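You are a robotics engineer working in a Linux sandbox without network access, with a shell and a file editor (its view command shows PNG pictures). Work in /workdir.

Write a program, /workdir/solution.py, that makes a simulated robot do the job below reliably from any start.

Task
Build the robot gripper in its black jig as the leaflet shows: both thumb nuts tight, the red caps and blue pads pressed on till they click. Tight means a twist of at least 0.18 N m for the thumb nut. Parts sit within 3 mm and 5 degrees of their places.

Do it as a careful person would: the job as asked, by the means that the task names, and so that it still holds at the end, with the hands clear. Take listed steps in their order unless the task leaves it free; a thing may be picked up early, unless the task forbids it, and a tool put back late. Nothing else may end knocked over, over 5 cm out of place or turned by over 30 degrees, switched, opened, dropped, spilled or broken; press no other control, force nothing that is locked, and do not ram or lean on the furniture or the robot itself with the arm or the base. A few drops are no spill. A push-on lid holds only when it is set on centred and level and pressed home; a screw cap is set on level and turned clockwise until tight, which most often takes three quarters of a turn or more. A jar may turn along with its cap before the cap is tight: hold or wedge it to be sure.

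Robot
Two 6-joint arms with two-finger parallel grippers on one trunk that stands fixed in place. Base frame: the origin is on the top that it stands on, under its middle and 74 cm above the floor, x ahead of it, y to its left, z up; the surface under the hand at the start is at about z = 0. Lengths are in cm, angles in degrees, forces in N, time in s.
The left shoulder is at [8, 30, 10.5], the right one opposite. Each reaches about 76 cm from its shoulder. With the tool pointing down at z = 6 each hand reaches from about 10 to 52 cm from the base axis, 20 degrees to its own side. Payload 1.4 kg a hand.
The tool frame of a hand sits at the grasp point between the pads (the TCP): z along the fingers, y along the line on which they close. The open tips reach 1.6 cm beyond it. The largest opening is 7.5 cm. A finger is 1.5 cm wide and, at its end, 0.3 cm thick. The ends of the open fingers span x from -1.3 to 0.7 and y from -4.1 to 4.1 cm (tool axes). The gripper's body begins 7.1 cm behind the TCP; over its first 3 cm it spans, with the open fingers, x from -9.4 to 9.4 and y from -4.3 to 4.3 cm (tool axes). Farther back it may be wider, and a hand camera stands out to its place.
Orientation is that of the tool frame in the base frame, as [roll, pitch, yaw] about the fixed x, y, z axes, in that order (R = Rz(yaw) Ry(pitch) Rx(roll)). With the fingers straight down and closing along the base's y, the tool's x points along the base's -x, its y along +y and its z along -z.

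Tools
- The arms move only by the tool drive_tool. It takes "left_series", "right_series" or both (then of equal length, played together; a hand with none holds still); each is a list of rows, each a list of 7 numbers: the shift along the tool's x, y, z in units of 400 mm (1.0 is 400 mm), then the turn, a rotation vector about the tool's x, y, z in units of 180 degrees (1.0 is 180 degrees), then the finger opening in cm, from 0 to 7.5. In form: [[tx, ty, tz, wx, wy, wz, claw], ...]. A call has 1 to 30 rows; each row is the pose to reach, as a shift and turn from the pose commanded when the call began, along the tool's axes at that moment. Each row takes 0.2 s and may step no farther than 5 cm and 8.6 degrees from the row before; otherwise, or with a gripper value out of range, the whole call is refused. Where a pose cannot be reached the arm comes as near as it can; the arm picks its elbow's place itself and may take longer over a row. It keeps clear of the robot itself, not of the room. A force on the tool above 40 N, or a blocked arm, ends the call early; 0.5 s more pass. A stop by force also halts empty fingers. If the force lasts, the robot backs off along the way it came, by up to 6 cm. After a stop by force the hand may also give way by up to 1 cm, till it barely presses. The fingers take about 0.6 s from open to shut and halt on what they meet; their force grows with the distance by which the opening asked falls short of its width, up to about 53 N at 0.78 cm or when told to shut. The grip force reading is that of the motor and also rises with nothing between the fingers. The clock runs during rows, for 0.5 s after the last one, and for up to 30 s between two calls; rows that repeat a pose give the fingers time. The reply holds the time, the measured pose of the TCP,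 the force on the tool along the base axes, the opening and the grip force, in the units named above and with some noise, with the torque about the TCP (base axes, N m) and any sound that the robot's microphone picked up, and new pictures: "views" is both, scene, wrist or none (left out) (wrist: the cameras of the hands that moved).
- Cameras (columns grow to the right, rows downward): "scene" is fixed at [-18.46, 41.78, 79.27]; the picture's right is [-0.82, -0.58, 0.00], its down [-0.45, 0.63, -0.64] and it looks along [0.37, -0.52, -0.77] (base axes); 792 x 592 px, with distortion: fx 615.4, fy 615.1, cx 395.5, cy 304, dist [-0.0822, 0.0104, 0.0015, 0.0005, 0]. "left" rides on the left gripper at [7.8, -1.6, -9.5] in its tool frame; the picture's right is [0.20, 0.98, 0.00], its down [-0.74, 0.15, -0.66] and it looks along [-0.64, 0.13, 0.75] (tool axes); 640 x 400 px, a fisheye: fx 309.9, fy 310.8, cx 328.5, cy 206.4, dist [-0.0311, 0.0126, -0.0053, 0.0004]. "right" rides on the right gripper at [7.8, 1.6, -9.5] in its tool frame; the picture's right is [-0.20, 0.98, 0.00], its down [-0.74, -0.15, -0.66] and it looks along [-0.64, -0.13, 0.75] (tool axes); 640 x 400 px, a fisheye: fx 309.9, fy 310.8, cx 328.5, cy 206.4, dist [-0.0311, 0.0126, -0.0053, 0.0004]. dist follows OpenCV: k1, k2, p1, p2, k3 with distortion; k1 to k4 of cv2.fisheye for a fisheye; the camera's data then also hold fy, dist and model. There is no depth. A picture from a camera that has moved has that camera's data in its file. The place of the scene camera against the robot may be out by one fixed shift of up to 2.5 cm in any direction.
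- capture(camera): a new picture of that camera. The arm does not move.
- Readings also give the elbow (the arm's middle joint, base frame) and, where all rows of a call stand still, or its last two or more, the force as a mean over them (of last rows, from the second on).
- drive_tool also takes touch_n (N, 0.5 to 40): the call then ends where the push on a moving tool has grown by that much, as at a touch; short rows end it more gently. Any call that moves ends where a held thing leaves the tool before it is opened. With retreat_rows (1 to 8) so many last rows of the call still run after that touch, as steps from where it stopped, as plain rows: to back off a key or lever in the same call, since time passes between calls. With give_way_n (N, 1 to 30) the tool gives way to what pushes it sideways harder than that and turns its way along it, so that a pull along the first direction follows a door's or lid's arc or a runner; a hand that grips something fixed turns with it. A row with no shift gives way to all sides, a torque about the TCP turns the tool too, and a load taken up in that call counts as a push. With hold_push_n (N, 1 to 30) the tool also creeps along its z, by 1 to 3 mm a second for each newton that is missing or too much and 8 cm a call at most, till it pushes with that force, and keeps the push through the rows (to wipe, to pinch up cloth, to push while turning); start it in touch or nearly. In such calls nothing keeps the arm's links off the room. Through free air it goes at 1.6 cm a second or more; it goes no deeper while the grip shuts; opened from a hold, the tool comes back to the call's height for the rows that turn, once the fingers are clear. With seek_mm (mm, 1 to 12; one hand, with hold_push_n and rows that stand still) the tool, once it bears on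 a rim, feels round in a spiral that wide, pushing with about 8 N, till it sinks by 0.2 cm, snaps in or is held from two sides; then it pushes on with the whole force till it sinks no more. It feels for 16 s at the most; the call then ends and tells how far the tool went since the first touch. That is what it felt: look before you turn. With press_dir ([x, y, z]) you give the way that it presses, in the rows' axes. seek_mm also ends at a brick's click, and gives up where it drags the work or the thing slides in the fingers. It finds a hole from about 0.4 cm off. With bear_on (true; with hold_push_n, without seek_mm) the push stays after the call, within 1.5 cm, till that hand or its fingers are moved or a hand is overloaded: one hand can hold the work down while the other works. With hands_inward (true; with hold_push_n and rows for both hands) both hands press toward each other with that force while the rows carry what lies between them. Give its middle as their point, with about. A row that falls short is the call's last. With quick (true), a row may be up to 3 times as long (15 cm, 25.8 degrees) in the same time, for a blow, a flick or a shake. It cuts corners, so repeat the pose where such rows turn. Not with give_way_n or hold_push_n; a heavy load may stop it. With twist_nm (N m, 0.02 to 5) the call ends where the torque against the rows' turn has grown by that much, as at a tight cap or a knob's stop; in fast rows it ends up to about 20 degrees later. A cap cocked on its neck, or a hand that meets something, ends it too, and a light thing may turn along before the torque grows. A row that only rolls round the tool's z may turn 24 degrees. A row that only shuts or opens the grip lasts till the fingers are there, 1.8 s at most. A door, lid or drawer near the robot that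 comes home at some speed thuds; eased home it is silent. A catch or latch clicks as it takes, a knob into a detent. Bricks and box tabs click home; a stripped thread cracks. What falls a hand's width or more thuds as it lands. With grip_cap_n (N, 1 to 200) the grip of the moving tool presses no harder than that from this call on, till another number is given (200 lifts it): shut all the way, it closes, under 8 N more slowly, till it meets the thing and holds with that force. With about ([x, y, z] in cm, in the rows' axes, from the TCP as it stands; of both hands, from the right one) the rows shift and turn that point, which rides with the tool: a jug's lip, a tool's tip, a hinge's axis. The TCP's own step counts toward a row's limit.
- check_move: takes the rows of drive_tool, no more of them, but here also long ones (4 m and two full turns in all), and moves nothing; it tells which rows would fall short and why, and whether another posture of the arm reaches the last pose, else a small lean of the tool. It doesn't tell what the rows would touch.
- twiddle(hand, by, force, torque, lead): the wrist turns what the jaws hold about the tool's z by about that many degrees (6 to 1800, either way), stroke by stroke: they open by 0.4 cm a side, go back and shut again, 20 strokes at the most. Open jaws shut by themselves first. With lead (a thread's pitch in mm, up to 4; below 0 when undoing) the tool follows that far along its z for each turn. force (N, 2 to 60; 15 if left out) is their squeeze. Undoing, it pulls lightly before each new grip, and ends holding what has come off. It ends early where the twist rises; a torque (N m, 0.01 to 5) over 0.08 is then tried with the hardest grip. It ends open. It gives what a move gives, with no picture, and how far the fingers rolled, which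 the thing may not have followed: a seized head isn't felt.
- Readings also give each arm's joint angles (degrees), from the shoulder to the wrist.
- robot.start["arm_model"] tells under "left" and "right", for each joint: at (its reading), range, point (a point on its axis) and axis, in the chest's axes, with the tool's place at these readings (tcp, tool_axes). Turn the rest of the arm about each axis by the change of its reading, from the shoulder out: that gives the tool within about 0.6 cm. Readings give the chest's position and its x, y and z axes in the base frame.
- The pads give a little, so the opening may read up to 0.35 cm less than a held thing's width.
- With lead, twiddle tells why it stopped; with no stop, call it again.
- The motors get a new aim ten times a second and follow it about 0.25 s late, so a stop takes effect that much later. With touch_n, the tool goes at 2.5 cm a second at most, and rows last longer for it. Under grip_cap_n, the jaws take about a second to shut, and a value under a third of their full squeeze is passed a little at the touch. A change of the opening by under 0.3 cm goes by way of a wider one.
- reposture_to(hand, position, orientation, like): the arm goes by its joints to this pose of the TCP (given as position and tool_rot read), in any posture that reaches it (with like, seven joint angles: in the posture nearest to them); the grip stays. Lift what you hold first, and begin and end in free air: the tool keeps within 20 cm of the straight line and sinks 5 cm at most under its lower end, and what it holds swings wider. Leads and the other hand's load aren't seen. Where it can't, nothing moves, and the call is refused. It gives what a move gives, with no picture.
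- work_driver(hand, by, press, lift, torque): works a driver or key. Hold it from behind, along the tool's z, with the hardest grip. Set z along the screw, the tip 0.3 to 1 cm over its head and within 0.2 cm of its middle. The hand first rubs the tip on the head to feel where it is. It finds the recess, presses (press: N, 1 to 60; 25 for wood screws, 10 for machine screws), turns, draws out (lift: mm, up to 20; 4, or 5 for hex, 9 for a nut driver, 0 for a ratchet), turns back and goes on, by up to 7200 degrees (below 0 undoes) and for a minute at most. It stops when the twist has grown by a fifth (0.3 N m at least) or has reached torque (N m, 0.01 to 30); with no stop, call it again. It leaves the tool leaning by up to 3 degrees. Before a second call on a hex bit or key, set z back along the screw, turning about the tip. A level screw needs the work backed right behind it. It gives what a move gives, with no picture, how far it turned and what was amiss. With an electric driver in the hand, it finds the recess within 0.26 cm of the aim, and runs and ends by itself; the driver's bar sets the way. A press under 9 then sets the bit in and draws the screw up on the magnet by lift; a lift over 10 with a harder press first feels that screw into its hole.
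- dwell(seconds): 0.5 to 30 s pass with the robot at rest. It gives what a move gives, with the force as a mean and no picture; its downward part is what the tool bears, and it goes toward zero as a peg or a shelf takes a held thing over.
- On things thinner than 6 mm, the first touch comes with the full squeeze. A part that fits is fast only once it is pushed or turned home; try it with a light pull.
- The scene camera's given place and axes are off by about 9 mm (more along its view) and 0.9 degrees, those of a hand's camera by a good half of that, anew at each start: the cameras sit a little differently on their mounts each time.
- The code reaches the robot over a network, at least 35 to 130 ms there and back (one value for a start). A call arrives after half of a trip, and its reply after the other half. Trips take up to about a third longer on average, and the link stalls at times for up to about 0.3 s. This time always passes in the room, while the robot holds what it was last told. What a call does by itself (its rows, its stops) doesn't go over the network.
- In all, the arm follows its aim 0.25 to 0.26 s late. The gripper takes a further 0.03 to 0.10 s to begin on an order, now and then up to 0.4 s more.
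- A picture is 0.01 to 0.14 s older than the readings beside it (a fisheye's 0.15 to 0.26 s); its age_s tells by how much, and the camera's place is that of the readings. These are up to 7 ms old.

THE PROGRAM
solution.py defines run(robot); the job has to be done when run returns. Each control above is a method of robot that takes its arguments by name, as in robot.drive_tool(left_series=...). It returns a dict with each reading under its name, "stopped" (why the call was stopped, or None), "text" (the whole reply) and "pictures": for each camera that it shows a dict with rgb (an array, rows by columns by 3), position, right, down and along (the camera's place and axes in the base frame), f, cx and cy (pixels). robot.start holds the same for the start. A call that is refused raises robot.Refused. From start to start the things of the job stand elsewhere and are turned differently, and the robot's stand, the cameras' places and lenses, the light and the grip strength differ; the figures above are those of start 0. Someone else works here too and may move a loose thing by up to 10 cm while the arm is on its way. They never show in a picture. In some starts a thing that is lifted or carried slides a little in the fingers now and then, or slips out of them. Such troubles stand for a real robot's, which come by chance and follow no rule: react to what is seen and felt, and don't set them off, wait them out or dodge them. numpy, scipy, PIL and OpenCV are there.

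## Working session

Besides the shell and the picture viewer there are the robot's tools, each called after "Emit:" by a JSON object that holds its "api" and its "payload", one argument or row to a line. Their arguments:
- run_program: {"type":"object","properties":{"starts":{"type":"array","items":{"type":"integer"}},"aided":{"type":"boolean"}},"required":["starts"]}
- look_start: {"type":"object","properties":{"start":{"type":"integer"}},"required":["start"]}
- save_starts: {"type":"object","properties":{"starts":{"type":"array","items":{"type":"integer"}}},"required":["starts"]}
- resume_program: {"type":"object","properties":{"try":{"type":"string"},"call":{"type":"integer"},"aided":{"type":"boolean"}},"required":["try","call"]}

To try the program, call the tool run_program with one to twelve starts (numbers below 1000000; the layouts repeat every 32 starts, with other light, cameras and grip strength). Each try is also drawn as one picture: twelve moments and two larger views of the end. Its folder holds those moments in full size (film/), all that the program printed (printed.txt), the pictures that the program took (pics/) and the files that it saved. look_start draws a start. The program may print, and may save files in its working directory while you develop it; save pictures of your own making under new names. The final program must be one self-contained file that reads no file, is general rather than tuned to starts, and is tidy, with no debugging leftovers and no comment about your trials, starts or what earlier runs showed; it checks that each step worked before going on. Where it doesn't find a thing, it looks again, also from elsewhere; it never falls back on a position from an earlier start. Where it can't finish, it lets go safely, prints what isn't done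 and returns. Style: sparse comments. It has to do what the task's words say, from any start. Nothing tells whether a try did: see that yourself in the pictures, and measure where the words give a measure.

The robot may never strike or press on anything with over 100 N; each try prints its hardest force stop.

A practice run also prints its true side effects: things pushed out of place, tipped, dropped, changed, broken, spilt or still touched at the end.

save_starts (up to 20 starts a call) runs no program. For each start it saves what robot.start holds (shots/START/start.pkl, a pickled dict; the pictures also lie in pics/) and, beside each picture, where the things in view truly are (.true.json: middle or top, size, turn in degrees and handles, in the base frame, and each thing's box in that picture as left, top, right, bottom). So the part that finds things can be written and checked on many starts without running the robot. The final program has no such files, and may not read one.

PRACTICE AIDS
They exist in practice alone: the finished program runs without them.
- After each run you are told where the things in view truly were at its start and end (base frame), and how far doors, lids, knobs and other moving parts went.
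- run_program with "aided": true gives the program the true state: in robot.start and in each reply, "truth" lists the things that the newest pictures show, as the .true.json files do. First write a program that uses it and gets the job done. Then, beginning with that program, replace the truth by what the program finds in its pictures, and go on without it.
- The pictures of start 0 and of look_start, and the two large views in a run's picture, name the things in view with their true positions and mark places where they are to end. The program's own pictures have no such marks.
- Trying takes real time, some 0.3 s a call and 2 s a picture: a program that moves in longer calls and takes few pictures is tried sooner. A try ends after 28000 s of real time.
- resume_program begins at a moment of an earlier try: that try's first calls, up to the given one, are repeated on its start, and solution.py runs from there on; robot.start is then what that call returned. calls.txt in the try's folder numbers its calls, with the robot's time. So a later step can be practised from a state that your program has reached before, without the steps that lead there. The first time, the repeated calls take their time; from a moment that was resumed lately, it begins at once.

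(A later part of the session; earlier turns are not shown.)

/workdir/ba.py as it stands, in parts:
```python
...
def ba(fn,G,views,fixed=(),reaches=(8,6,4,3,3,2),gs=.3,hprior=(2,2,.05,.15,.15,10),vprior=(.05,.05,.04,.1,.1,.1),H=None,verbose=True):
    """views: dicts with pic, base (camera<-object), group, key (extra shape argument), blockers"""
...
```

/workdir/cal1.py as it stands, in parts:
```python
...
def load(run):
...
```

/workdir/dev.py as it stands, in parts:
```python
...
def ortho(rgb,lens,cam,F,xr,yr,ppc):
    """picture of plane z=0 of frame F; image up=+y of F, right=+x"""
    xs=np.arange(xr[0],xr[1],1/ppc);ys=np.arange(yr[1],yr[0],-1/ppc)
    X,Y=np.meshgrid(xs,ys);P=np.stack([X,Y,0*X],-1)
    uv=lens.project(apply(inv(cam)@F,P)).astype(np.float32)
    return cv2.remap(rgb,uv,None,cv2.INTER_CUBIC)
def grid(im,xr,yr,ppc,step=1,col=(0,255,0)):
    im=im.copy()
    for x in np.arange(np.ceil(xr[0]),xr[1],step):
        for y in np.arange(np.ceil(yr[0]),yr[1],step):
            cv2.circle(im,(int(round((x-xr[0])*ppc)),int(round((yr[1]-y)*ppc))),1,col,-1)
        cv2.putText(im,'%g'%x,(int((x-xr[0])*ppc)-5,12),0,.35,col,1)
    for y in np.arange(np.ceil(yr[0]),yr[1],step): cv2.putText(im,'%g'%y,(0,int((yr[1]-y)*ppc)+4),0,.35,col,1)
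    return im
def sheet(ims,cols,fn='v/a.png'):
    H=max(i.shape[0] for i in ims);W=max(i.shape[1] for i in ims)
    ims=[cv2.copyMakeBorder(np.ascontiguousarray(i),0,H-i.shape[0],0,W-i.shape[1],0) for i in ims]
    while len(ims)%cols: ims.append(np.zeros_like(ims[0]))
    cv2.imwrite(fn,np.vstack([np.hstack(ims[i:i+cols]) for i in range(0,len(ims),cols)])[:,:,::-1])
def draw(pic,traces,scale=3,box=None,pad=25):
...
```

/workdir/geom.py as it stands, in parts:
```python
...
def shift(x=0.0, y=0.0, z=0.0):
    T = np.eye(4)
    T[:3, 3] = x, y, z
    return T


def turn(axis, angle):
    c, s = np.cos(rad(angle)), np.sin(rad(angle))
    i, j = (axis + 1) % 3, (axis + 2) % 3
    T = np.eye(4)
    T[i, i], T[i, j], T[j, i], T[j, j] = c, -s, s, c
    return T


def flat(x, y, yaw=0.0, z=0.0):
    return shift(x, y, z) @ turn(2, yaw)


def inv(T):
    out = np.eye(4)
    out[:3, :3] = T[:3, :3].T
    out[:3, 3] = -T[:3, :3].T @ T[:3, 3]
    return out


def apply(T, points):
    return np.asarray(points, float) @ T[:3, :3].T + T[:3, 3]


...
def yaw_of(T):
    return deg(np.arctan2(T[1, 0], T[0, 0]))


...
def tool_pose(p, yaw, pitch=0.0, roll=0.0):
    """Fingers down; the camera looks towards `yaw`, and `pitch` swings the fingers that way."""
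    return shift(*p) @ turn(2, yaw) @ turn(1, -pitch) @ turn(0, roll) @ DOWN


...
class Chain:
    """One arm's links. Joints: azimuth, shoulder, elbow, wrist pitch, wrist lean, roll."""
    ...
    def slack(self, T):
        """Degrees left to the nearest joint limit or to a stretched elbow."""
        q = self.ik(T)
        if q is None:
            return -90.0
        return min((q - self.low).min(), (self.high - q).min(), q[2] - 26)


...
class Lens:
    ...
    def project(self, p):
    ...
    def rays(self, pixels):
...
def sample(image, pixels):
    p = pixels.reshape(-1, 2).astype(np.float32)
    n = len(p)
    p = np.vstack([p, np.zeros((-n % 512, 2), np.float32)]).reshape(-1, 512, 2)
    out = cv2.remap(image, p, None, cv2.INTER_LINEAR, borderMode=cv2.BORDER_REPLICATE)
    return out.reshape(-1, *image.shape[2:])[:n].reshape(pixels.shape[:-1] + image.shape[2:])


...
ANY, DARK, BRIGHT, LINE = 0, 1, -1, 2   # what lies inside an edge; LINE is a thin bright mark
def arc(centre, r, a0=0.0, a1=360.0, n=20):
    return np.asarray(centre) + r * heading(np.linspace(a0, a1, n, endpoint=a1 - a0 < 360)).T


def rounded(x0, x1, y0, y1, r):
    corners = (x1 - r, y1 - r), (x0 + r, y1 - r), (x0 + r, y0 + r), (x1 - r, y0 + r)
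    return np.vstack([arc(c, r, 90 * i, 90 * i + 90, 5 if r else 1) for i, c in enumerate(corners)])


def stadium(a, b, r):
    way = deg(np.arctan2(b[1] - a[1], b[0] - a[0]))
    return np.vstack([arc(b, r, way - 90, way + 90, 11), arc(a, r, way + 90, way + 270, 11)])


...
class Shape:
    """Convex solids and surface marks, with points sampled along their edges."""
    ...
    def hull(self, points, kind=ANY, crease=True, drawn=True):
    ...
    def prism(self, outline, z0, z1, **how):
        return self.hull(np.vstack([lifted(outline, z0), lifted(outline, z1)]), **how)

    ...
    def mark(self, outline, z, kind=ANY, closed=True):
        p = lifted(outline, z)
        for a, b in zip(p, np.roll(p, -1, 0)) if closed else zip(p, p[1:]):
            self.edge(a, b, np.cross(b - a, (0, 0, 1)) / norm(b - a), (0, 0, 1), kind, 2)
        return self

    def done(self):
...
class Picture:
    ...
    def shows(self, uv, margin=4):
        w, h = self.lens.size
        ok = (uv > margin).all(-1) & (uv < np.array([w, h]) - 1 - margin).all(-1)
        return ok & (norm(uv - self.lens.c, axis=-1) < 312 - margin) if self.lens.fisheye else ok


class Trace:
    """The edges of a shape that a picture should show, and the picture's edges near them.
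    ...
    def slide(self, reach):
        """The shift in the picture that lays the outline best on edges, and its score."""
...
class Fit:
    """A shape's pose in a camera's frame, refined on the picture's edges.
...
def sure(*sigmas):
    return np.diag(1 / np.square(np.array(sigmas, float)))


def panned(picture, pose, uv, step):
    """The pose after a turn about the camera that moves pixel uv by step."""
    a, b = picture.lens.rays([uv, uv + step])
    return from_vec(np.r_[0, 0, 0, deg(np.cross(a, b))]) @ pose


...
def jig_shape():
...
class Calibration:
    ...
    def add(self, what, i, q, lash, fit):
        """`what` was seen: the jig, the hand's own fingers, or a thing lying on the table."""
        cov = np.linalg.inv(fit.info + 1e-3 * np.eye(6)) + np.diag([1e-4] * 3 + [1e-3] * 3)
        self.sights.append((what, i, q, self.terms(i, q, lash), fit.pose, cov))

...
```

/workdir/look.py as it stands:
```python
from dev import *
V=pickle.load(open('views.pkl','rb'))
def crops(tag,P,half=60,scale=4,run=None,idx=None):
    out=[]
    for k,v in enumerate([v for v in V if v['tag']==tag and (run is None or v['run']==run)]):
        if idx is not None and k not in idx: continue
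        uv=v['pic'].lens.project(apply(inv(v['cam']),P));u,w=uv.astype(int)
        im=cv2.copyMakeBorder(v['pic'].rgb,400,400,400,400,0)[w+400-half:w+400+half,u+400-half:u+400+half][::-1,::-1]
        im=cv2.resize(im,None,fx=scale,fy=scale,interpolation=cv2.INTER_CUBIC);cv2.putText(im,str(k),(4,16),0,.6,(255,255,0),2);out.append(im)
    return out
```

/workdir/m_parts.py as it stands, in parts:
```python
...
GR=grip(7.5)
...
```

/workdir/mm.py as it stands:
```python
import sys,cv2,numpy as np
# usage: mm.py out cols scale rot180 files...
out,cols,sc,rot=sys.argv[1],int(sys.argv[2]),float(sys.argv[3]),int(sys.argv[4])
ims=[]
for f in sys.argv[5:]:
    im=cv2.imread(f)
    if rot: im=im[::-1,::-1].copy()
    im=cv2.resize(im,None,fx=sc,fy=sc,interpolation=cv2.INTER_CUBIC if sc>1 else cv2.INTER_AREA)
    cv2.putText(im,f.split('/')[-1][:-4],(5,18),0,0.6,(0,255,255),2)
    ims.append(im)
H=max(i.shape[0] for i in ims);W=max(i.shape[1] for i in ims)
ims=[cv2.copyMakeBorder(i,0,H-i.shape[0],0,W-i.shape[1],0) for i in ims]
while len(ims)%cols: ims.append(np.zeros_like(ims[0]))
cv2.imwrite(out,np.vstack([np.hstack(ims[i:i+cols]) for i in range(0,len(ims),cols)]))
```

View /workdir/v/a.png

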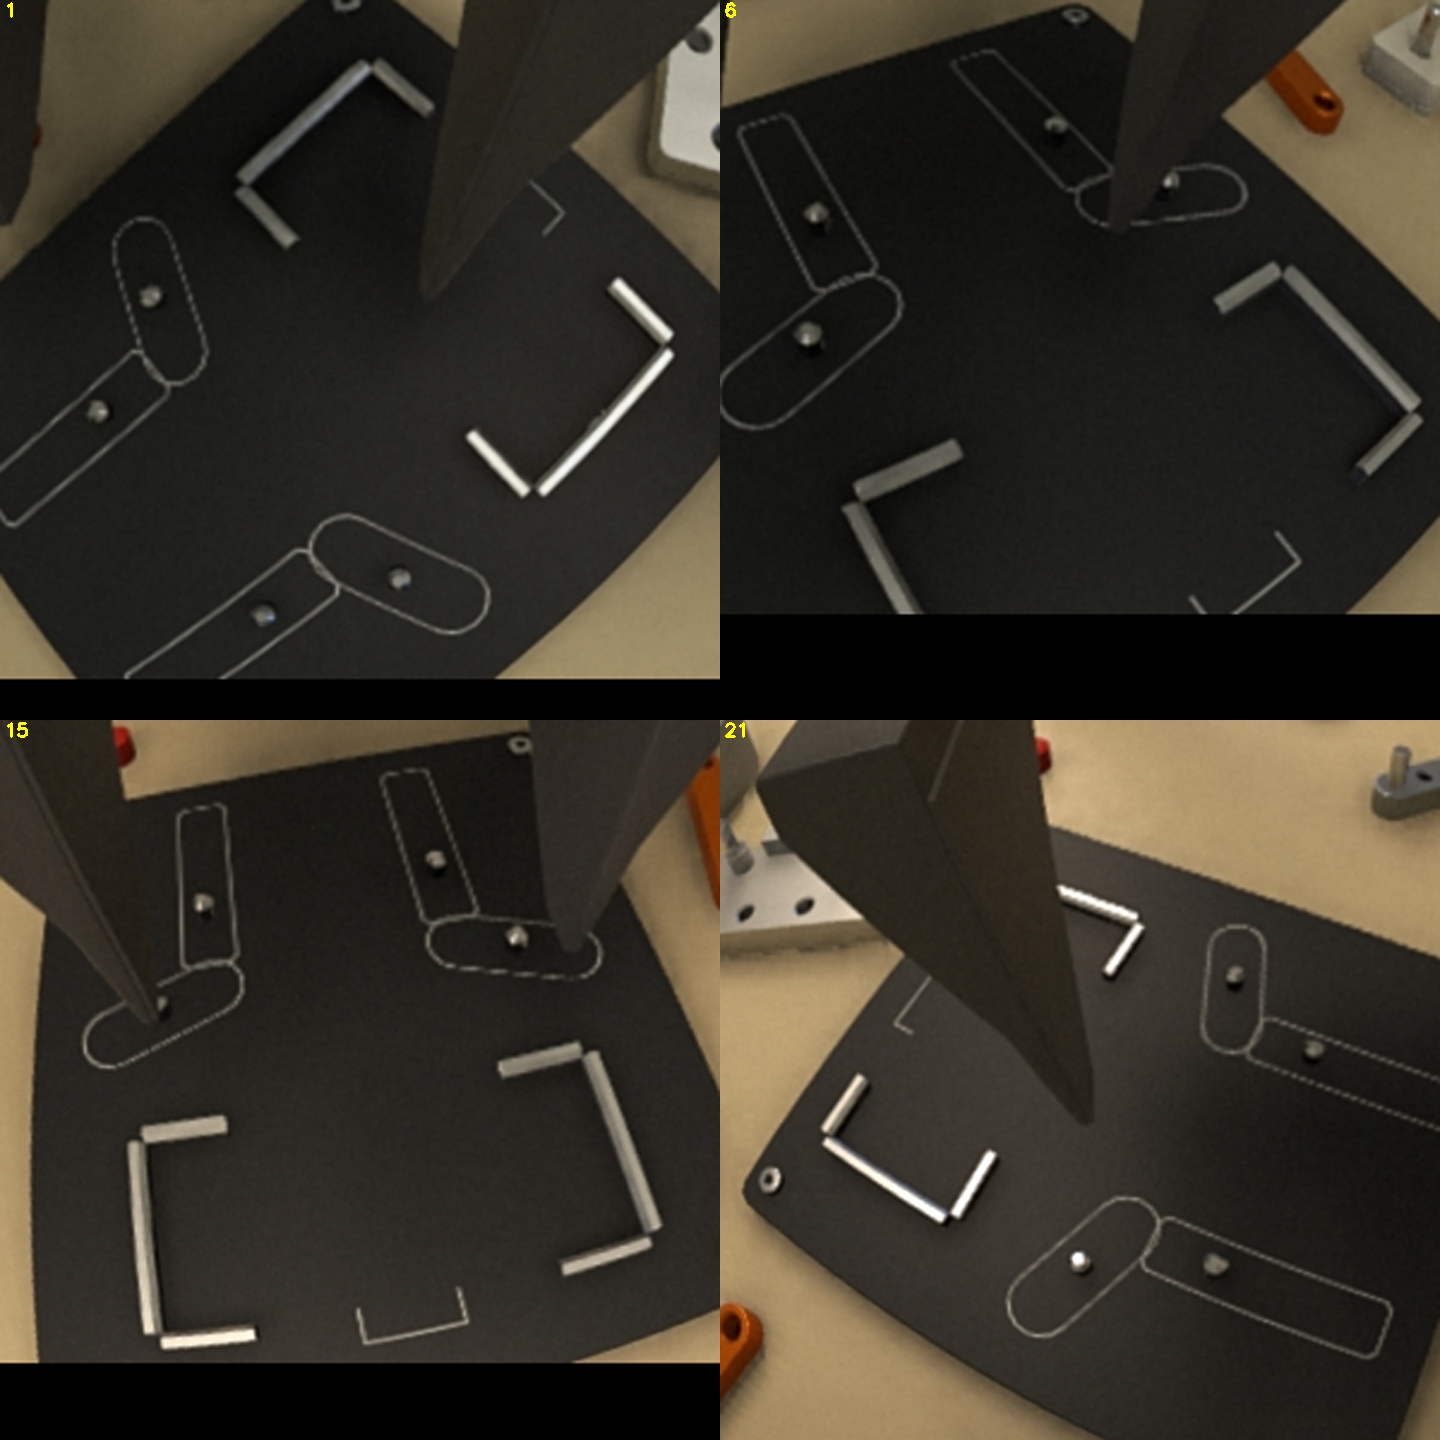

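```bash
cd /workdir && cat > m_jig.py <<'EOF'
from m_parts import *
G=dict(cy=-5.63,xi=5.85,xo=6.35,xm=6.1,yi=2.55,yo=3.05,ym=2.8,h=.6,h1=.35,l=2.55,xa=3.8,xb=5.85,px=5.29,py=1.09,qx=3.73,qy=4.45,pr=.3,pz=.7)
base=jig_shape()
def fn(G):
    s=Shape(.3)
    s.prism(rounded(-9.477, 9.477, -10.722, 10.722, 0.66), -0.83, 0, kind=DARK, crease=False)
    for m in (1,-1):
        s.mark(rounded(m * 3.734 - 0.851, m * 3.734 + 0.851, 2.52, 9.4, 0.31), 0, LINE)
        s.mark(stadium((m * 3.738, 1.682), (m * 6.846, 0.495), 0.947), 0, LINE)
        s.hull(np.array([(m*x,G['cy']+y,z) for y in (-G['l'],G['l']) for x,z in ((G['xi'],G['h1']),(G['xm'],G['h']),(G['xo'],G['h']))]),BRIGHT,False)
        for k in (1,-1):
            s.hull(np.array([(m*x,G['cy']+k*y,z) for x in (G['xa'],G['xb']) for y,z in ((G['yi'],G['h1']),(G['ym'],G['h']),(G['yo'],G['h']))]),BRIGHT,False)
        for c in ((m*G['px'],G['py']),(m*G['qx'],G['qy'])): s.mark(arc(c,G['pr'],n=10),G['pz'],BRIGHT)
    return s.done()
views=[dict(pic=v['pic'],base=inv(v['cam'])@v['jig'],group=v['run'][4:],blockers=[(GR,inv(v['mount']),.15)]) for v in V if v['tag']=='view']
ba(fn,G,views,reaches=(5,4,3,3,2,2))
sheet([draw(v['pic'],[v['trace']],3.5,b)[::-1,::-1] for v,b in ((views[15],(200,10,420,230)),(views[1],(200,60,420,280)))],2)
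EOF
python m_jig.py
```

```text
support [0.81 0.83 0.83 0.85]
cy=-5.661(2) xi=5.921(3) xo=6.280(3) xm=5.986(9) yi=2.594(3) yo=2.973(3) ym=2.765(39) h=0.600(6) h1=0.350(7) l=2.552(7) xa=3.610(6) xb=5.865(7) px=5.291(6) py=1.097(7) qx=3.733(6) qy=4.477(8) pr=0.291(3) pz=0.605(9)
start105 [-0.    0.   -0.    0.01 -0.01 -0.01]
start9 [-0.    0.    0.    0.01 -0.   -0.  ]
```

View /workdir/v/a.png

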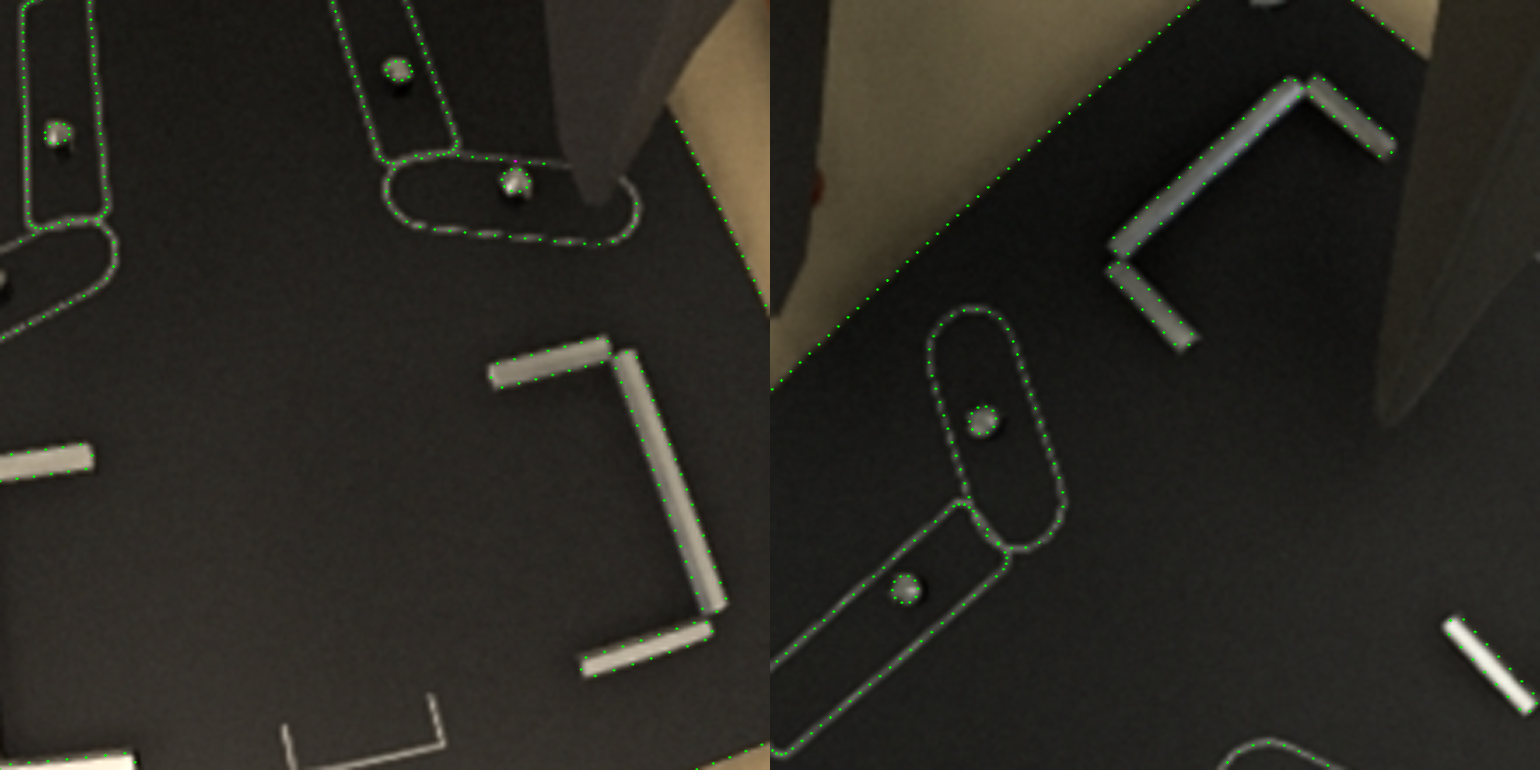

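```bash
cd /workdir && cat > src/d_models.py <<'EOF'


# ---------------------------------------------------------------- the kit

PALM_Y, KNUCKLE, POSTS = -5.66, (3.735, 1.69), ((0.0, 0.0), (3.105, -1.2))
HOLES, STUD, PEGS = ((1.6, 1.505), (4.705, 0.305)), (2.92, -1.385), ((1.553, -0.6), (0.0, 2.78))
PITCH, BLADE_Y = 3.6, 6.04


def both(points):
    return [(m * x, y) for x, y in points for m in (1, -1)]


def jig_shape():
    s = Shape(0.3).prism(rounded(-9.477, 9.477, -10.722, 10.722, 0.66), -0.83, 0, kind=DARK, crease=False)
    for m in (1, -1):
        s.mark(rounded(m * 3.734 - 0.851, m * 3.734 + 0.851, 2.52, 9.4, 0.31), 0, LINE)
        s.mark(stadium((m * 3.738, 1.682), (m * 6.846, 0.495), 0.947), 0, LINE)
        bar = (5.921, 0.35), (5.986, 0.6), (6.28, 0.6)
        s.hull([(m * x, PALM_Y + y, z) for y in (-2.55, 2.55) for x, z in bar], BRIGHT, False)
        for k in (1, -1):
            bar = (2.594, 0.35), (2.765, 0.6), (2.973, 0.6)
            s.hull([(m * x, PALM_Y + k * y, z) for x in (3.61, 5.865) for y, z in bar], BRIGHT, False)
            s.mark(arc((m * 8.322, k * 9.57), 0.458, n=12), 0.27, BRIGHT)
    for peg in both(np.add(PEGS, KNUCKLE)):
        s.mark(arc(peg, 0.29, n=10), 0.605, BRIGHT)
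    s.mark(np.array([(-1.2, -8.3), (-1.2, -9.043), (1.2, -9.043), (1.2, -8.3)]), 0, LINE, False)
    return s.done()


def palm_shape():
    outline = rounded(-5.785, 5.785, -2.487, 2.487, 0.49)
    s = Shape().prism(outline, 0, 1.39, drawn=False).mark(outline, 1.39)
    s.prism(rounded(-1.56, 1.56, -2.49, -1.755, 0), 1.39, 2.38)
    s.prism(rounded(-0.9, 0.9, -3.3, -2.49, 0), 0.1, 2.0, drawn=False)
    for hole in both(HOLES):
        s.mark(arc(hole, 0.497), 1.39)
    for stud in both([STUD]):
        s.post(stud, 0.61, 1.39, 2.43).post(stud, 0.296, 2.43, 4.0)
    return s.done()


def finger_shape(m):
    posts = np.multiply(POSTS, (m, 1))
    s = Shape().prism(stadium(*posts, 0.895), 0.03, 1.34).prism(rounded(-0.8, 0.8, 0, 4.28, 0), 0.03, 1.34)
    s.prism(rounded(-0.8, 0.8, 4.28, 7.6, 0), 0.03, 0.55).prism(rounded(-0.24, 0.24, 5.03, 7.05, 0), 0.55, 1.84)
    for post, peg in zip(posts, np.multiply(PEGS, (m, 1))):
        s.post(post, 0.393, 1.34, 3.27, 0.08).mark(arc(peg, 0.352), 1.34)
    return s.done()


def cover_shape():
    s = Shape().prism(rounded(-5.78, 5.78, -2.485, 2.485, 0.51), 0.05, 0.76, crease=False)
    for hole, r in zip(both([*HOLES, STUD]), (0.46, 0.46, 0.46, 0.46, 0.365, 0.365)):
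        s.mark(arc(hole, r), 0.76)
    return s.done()


def link_shape():
    s = Shape().prism(stadium((0, -3.115), (0, 3.115), 0.777), 0.08, 0.9, crease=False)
    return s.mark(arc((0, 3.112), 0.465), 0.9).mark(arc((0, -3.112), 0.465), 0.9).done()


def rack_shape():
    outline = rounded(-6.99, 6.99, -1.795, 1.795, 0.48)
    s = Shape().prism(outline, 0, 1.6, drawn=False).mark(outline, 1.6)
    for k in range(4):
        s.mark(arc(((k - 1.5) * PITCH, 0), 0.555), 1.6)
    return s.done()


def jaw_shape(*sides):
    """Blades of the gripper, each with its inner face at the given y."""
    s = Shape()
    rings = ((0.6, -0.6), (0, 0.27), 1.31), ((0.6, -2.91), (0.07, 0.755), -1.35), ((0.63, -6.75), (0.35, 2.46), -5.5)
    for face in sides:
        tip, neck, root = ([(x, face + np.copysign(y, face), z) for x in xs for y in ys] for xs, ys, z in rings)
        s.hull(tip + neck, DARK, False).hull(neck + root, DARK, False)
    return s.prism(rounded(-11, 0.9, min(sides) - 3.2, max(sides) + 3.2, 0), -10, -5.4, drawn=False).done()


SHAPES = {
    "jig": jig_shape(), "palm": palm_shape(), "right finger": finger_shape(1), "left finger": finger_shape(-1),
    "cover": cover_shape(), "link": link_shape(), "rack": rack_shape(),
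    "pin": Shape().post((0, 0), 0.385, 0, 3.28, 0.08).done(),
    "pad": Shape().prism(rounded(-0.752, 0.752, -1.502, 1.502, 0.19), 0.08, 1.86, crease=False).done(),
    "cap": Shape().post((0, 0), 0.735, 0.08, 1.22, crease=False).done(),
    "nut": Shape().post((0, 0), 1.26, 0.56, 1.48, crease=False).post((0, 0), 0.7, 0, 0.56, drawn=False)
                  .mark(arc((0, 0), 0.33), 1.48).done(),
}
EOF
cat src/[a-e]_*.py > geom.py
python mm.py v/a.png 3 0.66 0 $(for s in 3 5 10 12 17 22 25 28 31; do ls shots/$s/pics/*scene.png; done); python - <<'EOF'
from dev import *
import glob
for s in (3,5,10,12,17,22,25,28,31):
    st=pickle.load(open(f'shots/{s}/start.pkl','rb'));p=st['pictures']['scene'];print(s,p['position'],p['f'],st['left_position'],st['right_position'])
EOF
```

```text
3 [-10.09 -33.9   91.8 ] 594.3 [39.76, 29.66, 11.27] [39.9, -29.66, 11.9]
5 [-18.31  32.6   86.63] 562.1 [39.74, 29.62, 11.24] [18.83, -63.01, 11.76]
10 [ 12.02 -48.56  92.61] 553.8 [18.84, 63.1, 11.08] [39.89, -29.63, 11.91]
12 [-36.71  86.03 139.28] 748.3 [39.68, 29.64, 11.21] [39.84, -29.63, 11.89]
17 [-21.22  37.14  85.18] 748.3 [39.89, 29.6, 11.19] [39.82, -29.68, 11.88]
22 [-28.26  69.47  89.65] 748.3 [39.74, 29.62, 11.21] [39.85, -29.62, 11.85]
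25 [-11.07  45.52  87.66] 696.2 [39.72, 29.6, 11.82] [39.91, -29.64, 11.88]
28 [ -8.75  15.18 138.55] 740.2 [39.95, 29.66, 10.97] [39.8, -29.68, 11.91]
31 [  0.75  12.55 107.39] 677.1 [39.85, 29.59, 11.75] [39.49, -29.68, 12.46]
```

View /workdir/v/a.png

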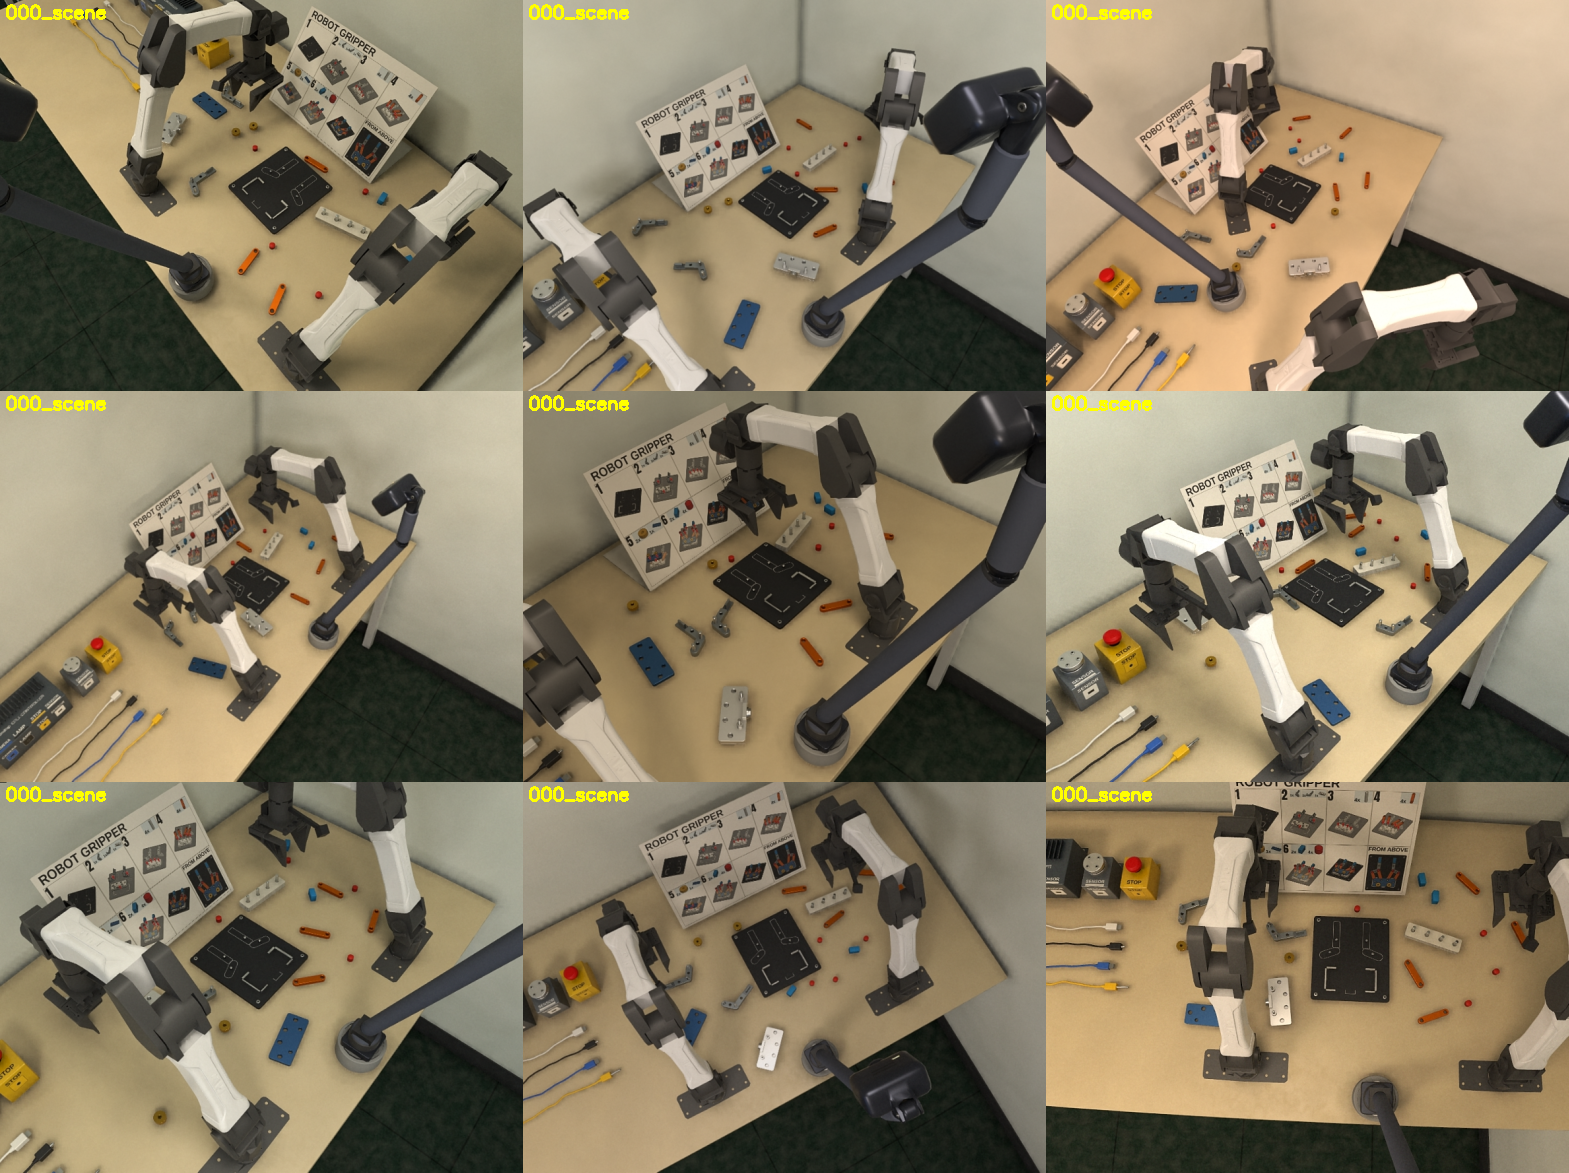

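```bash
cd /workdir && cat > t_jig.py <<'EOF'
from dev import *
import time
def plan_view(picture, camera, z, centre, half, cell):
    ticks = np.arange(-half, half + cell / 2, cell)
    x, y = np.meshgrid(ticks + centre[0], ticks + centre[1])
    points = apply(inv(camera), np.stack([x, y, 0 * x + z], -1))
    uv = picture.lens.project(points)
    return uv, picture.shows(uv) & (points[..., 2] > 1), np.stack([x, y], -1)
def find_jig(p,cam):
    cell=.6
    uv,ok,xy=plan_view(p,cam,.8,(25,0),60,cell)
    light=sample(cv2.GaussianBlur(p.colour[...,0],(0,0),1),uv);level=np.percentile(light[ok],70)
    dark=np.clip((.5-light/level)/.15,-1,1)*ok
    out=[]
    g=np.stack(np.meshgrid(*[np.arange(-28,29)*cell]*2),-1)
    for yaw in range(0,180,6):
        l=np.abs(g@turn(2,yaw)[:2,:2]);d=np.maximum(l[...,0]-9.5,l[...,1]-10.7)
        k=((d<0)/(d<0).sum()-((d>.3)&(d<2.5))/((d>.3)&(d<2.5)).sum()).astype(np.float32)
        out.append(cv2.filter2D(dark.astype(np.float32),-1,k,borderType=cv2.BORDER_CONSTANT))
    out=np.array(out);res=[]
    peaks=np.argwhere((out==ndimage.maximum_filter(out,(5,9,9),mode='wrap'))&(out>.6*out.max()))
    for k,r,c in sorted(peaks,key=lambda i:-out[tuple(i)])[:5]:
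        for flip in (0,180):
            P=inv(cam)@flat(*xy[r,c],6*k+flip,.8);S=SHAPES['jig'];cand=[]
            for a in (-3,0,3):
                t=Trace(p,S,P@turn(2,a),every=2)
                if len(t.p)<10: continue
                d,sc=t.slide(12);cand.append((sc,panned(p,P@turn(2,a),t.uv.mean(0),d)))
            if not cand: continue
            f=Fit(p,S,max(cand,key=lambda c:c[0])[1],sure(2,2,1.5,1,1,5),reaches=(5,3,2))
            res.append((f.support*f.seen/f.trace.whole,f,out[k,r,c]))
    return sorted(res,key=lambda r:-r[0])
if __name__=='__main__':
  R={};ims=[]
  for s in range(32):
    st=pickle.load(open(f'shots/{s}/start.pkl','rb'));p=Picture(st['pictures']['scene']);t0=time.time()
    res=find_jig(p,p.given);J=p.given@res[0][1].pose;R[s]=J
    print(s,J[:3,3],'%.1f'%yaw_of(J),np.array([r[0] for r in res[:3]]),'%.2f %.1fs'%(res[0][2],time.time()-t0))
  pickle.dump(R,open('jigs.pkl','wb'))
EOF
python t_jig.py
```

```text
0 [ 28.24 -10.58   1.66] -89.8 [0.73 0.37 0.25] 1.86 0.5s
1 [ 34.73 -22.89  -1.  ] -89.8 [0.75 0.4  0.27] 1.92 0.5s
2 [ 35.81 -23.73   0.59] -89.4 [0.71 0.39 0.26] 1.84 0.4s
3 [31.84  7.25  3.6 ] -90.0 [0.77 0.39 0.27] 1.78 0.7s
4 [31.99 -2.66  1.83] -89.6 [0.76 0.38 0.24] 1.91 0.6s
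5 [ 32.97 -24.34   0.96] -89.3 [0.72 0.38 0.26] 1.84 0.4s
6 [ 34.05 -10.4    2.07] -90.2 [0.7  0.37 0.23] 1.77 0.7s
7 [ 34.3  -36.63   3.4 ] -89.4 [0.72 0.37 0.29] 1.67 0.6s
8 [ 34.94 -35.19   2.25] -90.5 [0.72 0.37 0.24] 1.75 0.4s
9 [33.99 -6.04  2.99] -89.9 [0.8  0.42 0.26] 1.85 0.6s
10 [24.58 34.58  0.06] 44.6 [0.7  0.36 0.21] 1.58 0.8s
11 [ 33.98 -11.02   2.59] -90.6 [0.53 0.29 0.22] 1.31 0.8s
12 [36.55 -4.21  1.13] -89.4 [0.65 0.33 0.24] 1.60 0.7s
13 [ 32.9  -12.26  -0.65] -90.3 [0.67 0.37 0.21] 1.82 0.7s
14 [33.39  2.99  2.35] -90.3 [0.81 0.42 0.29] 1.87 0.6s
15 [33.49  5.72  0.88] -90.3 [0.62 0.33 0.22] 1.55 0.7s
16 [-17.89  40.55   1.72] 0.2 [0.17 0.17 0.17] 1.18 0.8s
17 [ 34.26 -21.34  -0.09] -89.3 [0.72 0.37 0.22] 1.89 0.5s
18 [ 34.17 -27.73   1.98] -90.9 [0.66 0.36 0.24] 1.61 0.7s
19 [ 32.4  -34.22   0.11] -90.4 [0.68 0.36 0.22] 1.95 0.5s
20 [ 33.79 -14.27   0.8 ] -90.1 [0.77 0.37 0.24] 1.78 0.5s
21 [36.75 -6.    2.46] -89.6 [0.55 0.31 0.27] 1.41 0.6s
22 [ 34.17 -11.75   0.62] -90.4 [0.7  0.38 0.24] 1.72 0.8s
23 [32.01  3.75  1.51] -90.2 [0.82 0.42 0.25] 1.87 0.6s
24 [33.79  4.57  2.07] -90.2 [0.81 0.42 0.28] 1.91 0.3s
25 [31.78 -5.44  0.53] -91.5 [0.76 0.38 0.24] 1.92 0.3s
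26 [ 31.66 -15.53   1.86] -90.3 [0.7  0.37 0.25] 1.87 0.4s
27 [35.58  5.2   3.23] -90.1 [0.82 0.4  0.24] 1.84 0.4s
28 [32.38 -3.71  2.1 ] -89.6 [0.81 0.41 0.24] 1.89 0.3s
29 [34.02  4.26  1.95] -89.9 [0.8  0.41 0.26] 1.89 0.3s
30 [ 33.14 -14.65   2.14] -90.2 [0.67 0.37 0.24] 1.73 0.4s
31 [33.45  2.86  2.3 ] -90.7 [0.82 0.41 0.24] 1.91 0.3s
```

```bash
cd /workdir && python - <<'EOF'
from dev import *
R=pickle.load(open('jigs.pkl','rb'));ims=[]
for s in (0,3,4,5,10,14,25,28):
    st=pickle.load(open(f'shots/{s}/start.pkl','rb'));p=Picture(st['pictures']['scene'])
    ims.append(grid(ortho(p.rgb,p.lens,p.given,R[s]@shift(z=-.8),(-65,55),(-42,48),4.2),(-65,55),(-42,48),4.2,10))
ims.append(cv2.resize(pickle.load(open(f'shots/16/start.pkl','rb'))['pictures']['scene']['rgb'],(504,378)))
sheet(ims,3)
# parts in the jig frame
import glob,collections
D=collections.defaultdict(list)
for s in range(32):
    if s==16: continue
    J=flat(*R[s][:2,3],yaw_of(R[s]));seen=set()
    for f in glob.glob(f'shots/{s}/pics/*.true.json'):
        d=json.load(open(f));d=d['things'] if isinstance(d,dict) else d
        if s==0 and not D: print(d[0])
        for t in d:
            c=t.get('middle') or t.get('top')
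            if tuple(c) in seen: continue
            seen.add(tuple(c));D[t['name']].append(apply(inv(J),c))
for k,v in D.items(): v=np.array(v);print(k,len(v),v.min(0)[:2],v.max(0)[:2])
EOF
```

```text
{'name': 'gripper palm', 'centre': [9.4, 13.1, 2.1], 'size': [11.6, 5.8, 4.1], 'yaw': 44.0, 'tilt': 0, 'foot_top_z': [0.0, 4.1], 'box': [316, 411, 403, 460]}Traceback (most recent call last):
  File "<stdin>", line 19, in <module>
TypeError: 'NoneType' object is not iterable
```

View /workdir/v/a.png

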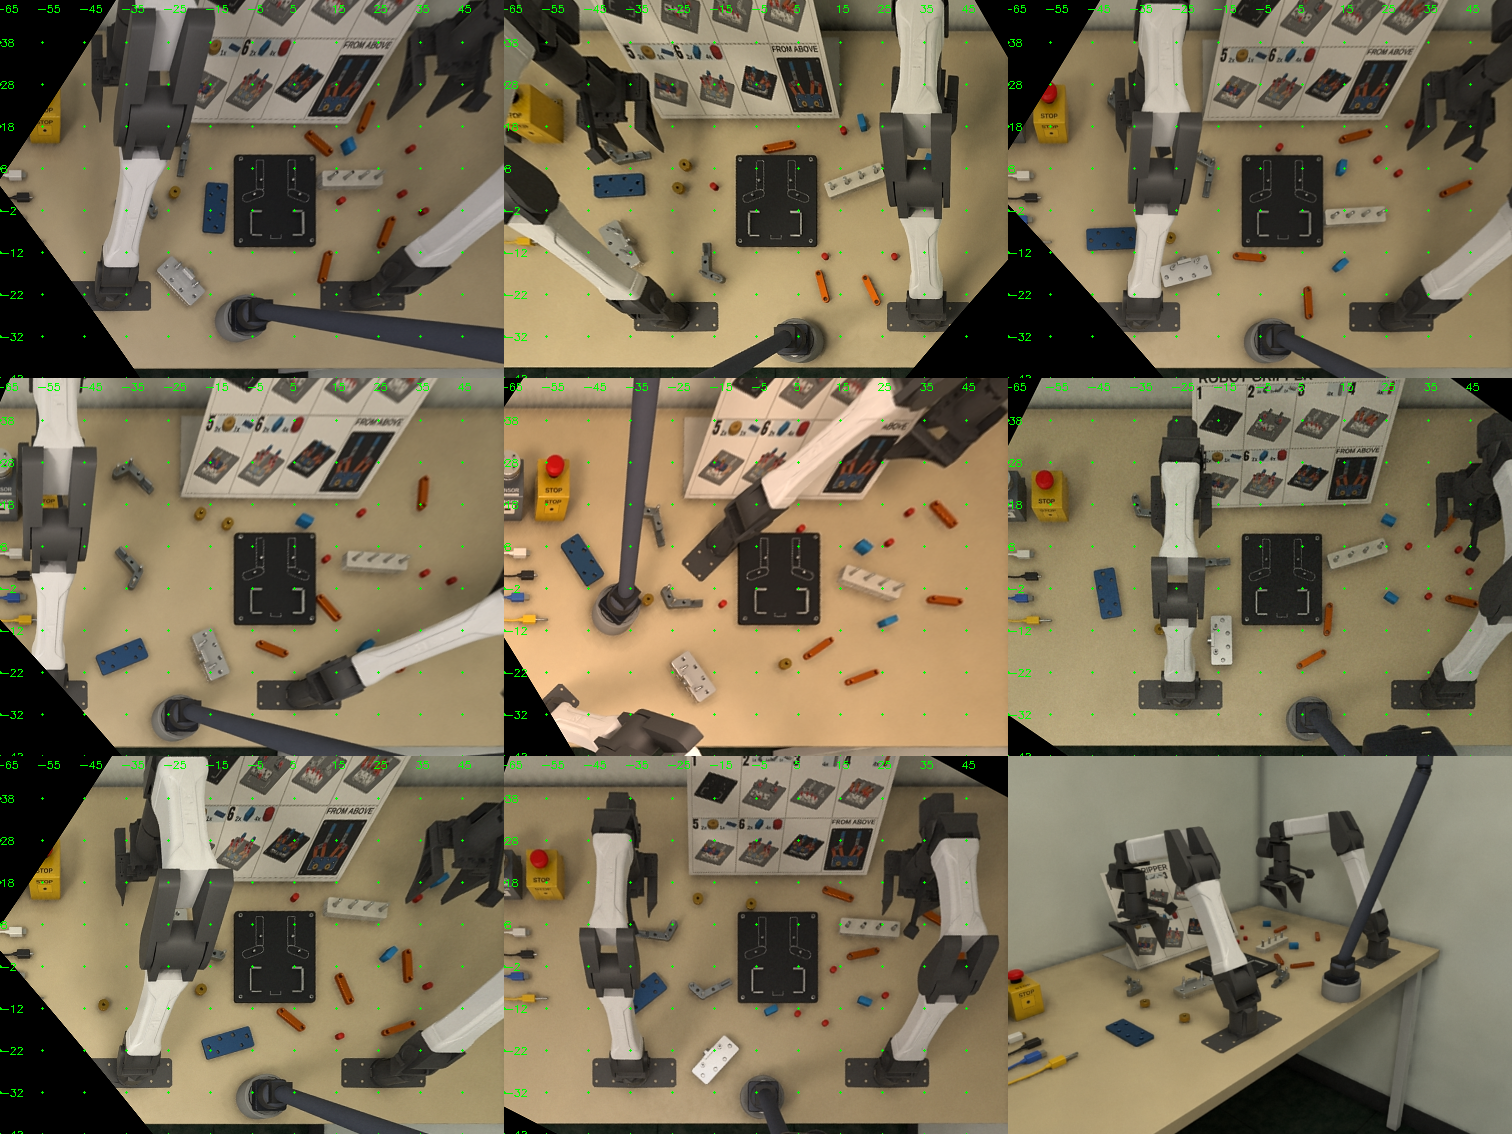

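```bash
cd /workdir && python - <<'EOF'
from dev import *
ims=[]
for s,b in ((5,(150,80,420,340)),(28,(160,30,450,250))):
    p=pickle.load(open(f'shots/{s}/start.pkl','rb'))['pictures']['scene']['rgb']
    im=cv2.resize(p[b[1]:b[3],b[0]:b[2]],None,fx=3,fy=3,interpolation=cv2.INTER_CUBIC);ims.append(im)
sheet(ims,2)
import glob,collections
R=pickle.load(open('jigs.pkl','rb'))
D=collections.defaultdict(list)
for s in range(32):
    if s==16: continue
    J=flat(*R[s][:2,3],yaw_of(R[s]));seen=set()
    for f in glob.glob(f'shots/{s}/pics/*.true.json'):
        d=json.load(open(f));d=d['things'] if isinstance(d,dict) else d
        for t in d:
            c=t.get('centre')
            if c is None or tuple(c) in seen: continue
            seen.add(tuple(c));D[t['name']].append(np.r_[apply(inv(J),c),t['size']])
for k,v in D.items(): v=np.array(v);print(k,len(v),v.min(0)[:2],v.max(0)[:2],v[0,2:])
c=Chain(-1)
for z in (1.5,3,6,9,12,15,20):
    print(z,[(p,(lambda r:(min(r),max(r)) if r else None)([r for r in range(5,70) if c.slack(tool_pose((6+r,-30,z),0,p))>2])) for p in (-30,-15,0,15,30)])
EOF
```

```text
gripper palm 31 [-34.75 -26.45] [-3.96 19.24] [ 2.1 11.6  5.8  4.1]
left gripper finger 31 [-45.43 -21.8 ] [ 5.19 23.94] [1.7 4.9 9.7 3.3]
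right gripper finger 31 [-43.17 -26.3 ] [ 5.4  23.85] [1.7 4.9 9.7 3.3]
pivot pin 124 [  8.5  -10.33] [29.22 13.32] [2.1 0.8 0.8 3.3]
finger link 123 [-20.41 -27.67] [43.6 25.6] [0.5 1.6 7.8 1. ]
palm cover 31 [-49.15 -28.65] [-4.57 21.03] [ 0.4 11.6  5.   0.8]
finger pad 31 [ -3.99 -24.91] [40.41 25.65] [1.  1.5 3.  2. ]
pin cap 62 [-16.12 -24.76] [41.38 19.49] [0.7 1.5 1.5 1.4]
thumb nut 32 [-45.35 -23.65] [-2.57 20.93] [0.8 2.6 2.6 1.5]
1.5 [(-30, (5, 28)), (-15, (5, 38)), (0, (5, 46)), (15, (5, 52)), (30, (6, 59))]
3 [(-30, (5, 27)), (-15, (5, 36)), (0, (5, 45)), (15, (5, 52)), (30, (6, 59))]
6 [(-30, (5, 23)), (-15, (5, 34)), (0, (5, 44)), (15, (5, 51)), (30, (5, 57))]
9 [(-30, (5, 15)), (-15, (5, 29)), (0, (5, 41)), (15, (5, 49)), (30, (5, 56))]
12 [(-30, None), (-15, (12, 21)), (0, (7, 38)), (15, (6, 48)), (30, (5, 55))]
15 [(-30, None), (-15, None), (0, (13, 32)), (15, (8, 45)), (30, (6, 53))]
20 [(-30, None), (-15, None), (0, None), (15, (15, 39)), (30, (9, 49))]
```

View /workdir/v/a.png

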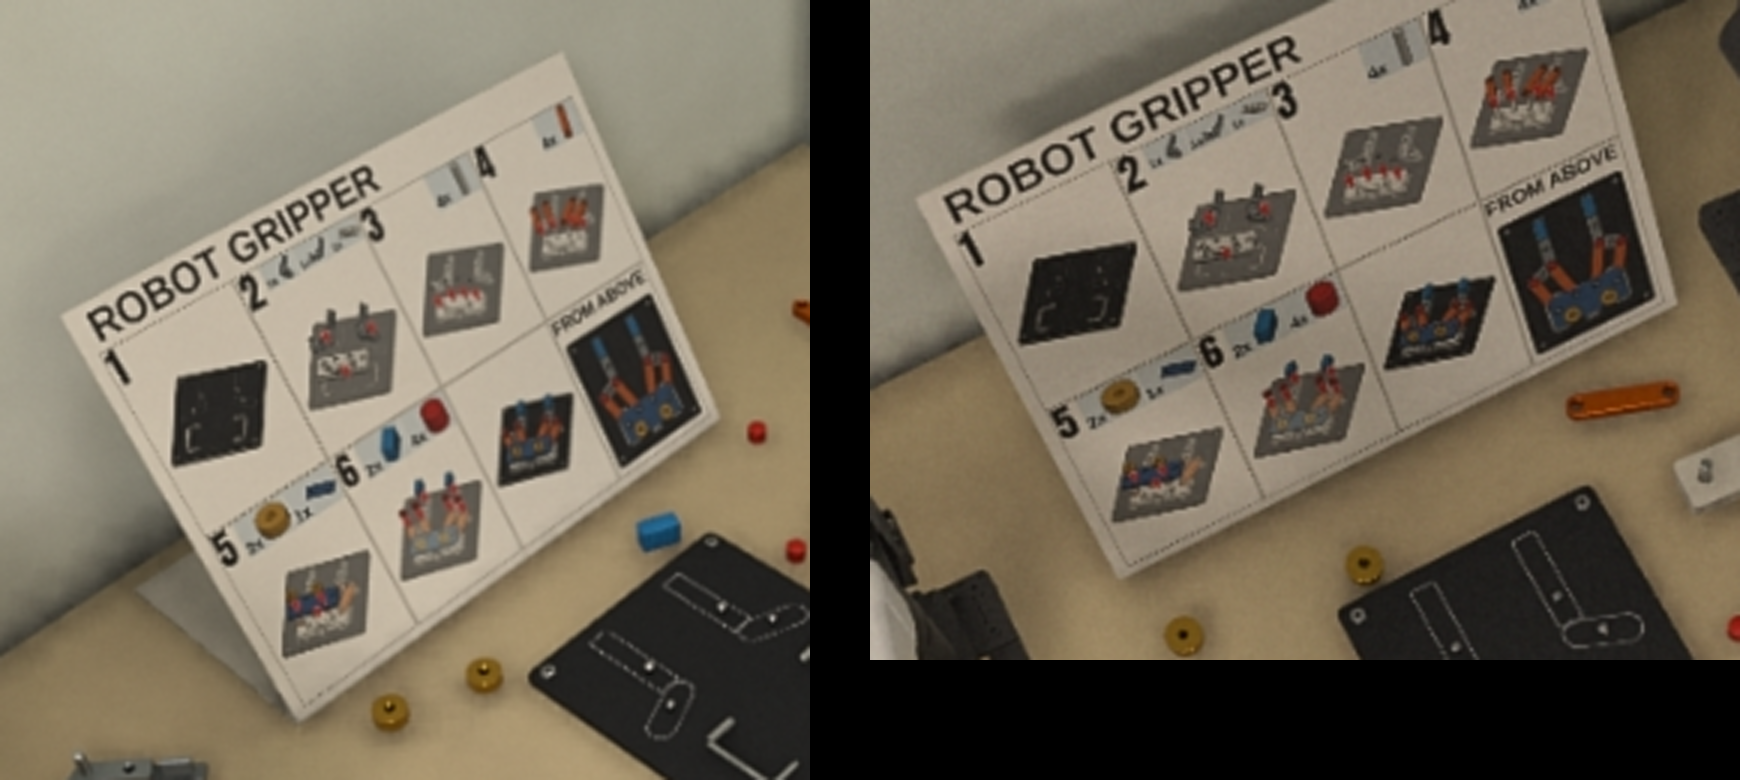

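```bash
cd /workdir && python - <<'EOF'
from dev import *
from scipy.optimize import least_squares
R=pickle.load(open('jigs.pkl','rb'))
p=Picture(pickle.load(open(f'shots/5/start.pkl','rb'))['pictures']['scene']);cam=inv(R[5]@shift(z=-.8))@p.given
px=lambda a:(np.array(a,float)+.5)/3-.5+(150,80)
uv=px([(60,315),(563,52),(720,420),(298,722)])
def F(x): return flat(*x[:3])@turn(0,x[3])
def res(x): return (p.lens.project(apply(inv(cam)@F(x),[(-x[4],x[5],0),(x[4],x[5],0),(x[4],0,0),(-x[4],0,0)]))-uv).ravel()
r=least_squares(res,[0,20,0,65,21,29]);print(r.x,r.fun)
d=p.lens.rays(px([(135,590)]))@cam[:3,:3].T;print(cam[:3,3]-d[0]*cam[2,3]/d[0,2])
sheet([grid(ortho(p.rgb,p.lens,cam,F(r.x),(-23,23),(-2,32),22),(-23,23),(-2,32),22,2)],1)
EOF
```

```text
[-1.01 19.49 -0.91 60.15 21.15 30.38] [ 0.11 -0.09 -0.07  0.06  0.05 -0.09 -0.1   0.12]
[-21.99  38.92   0.  ]
```

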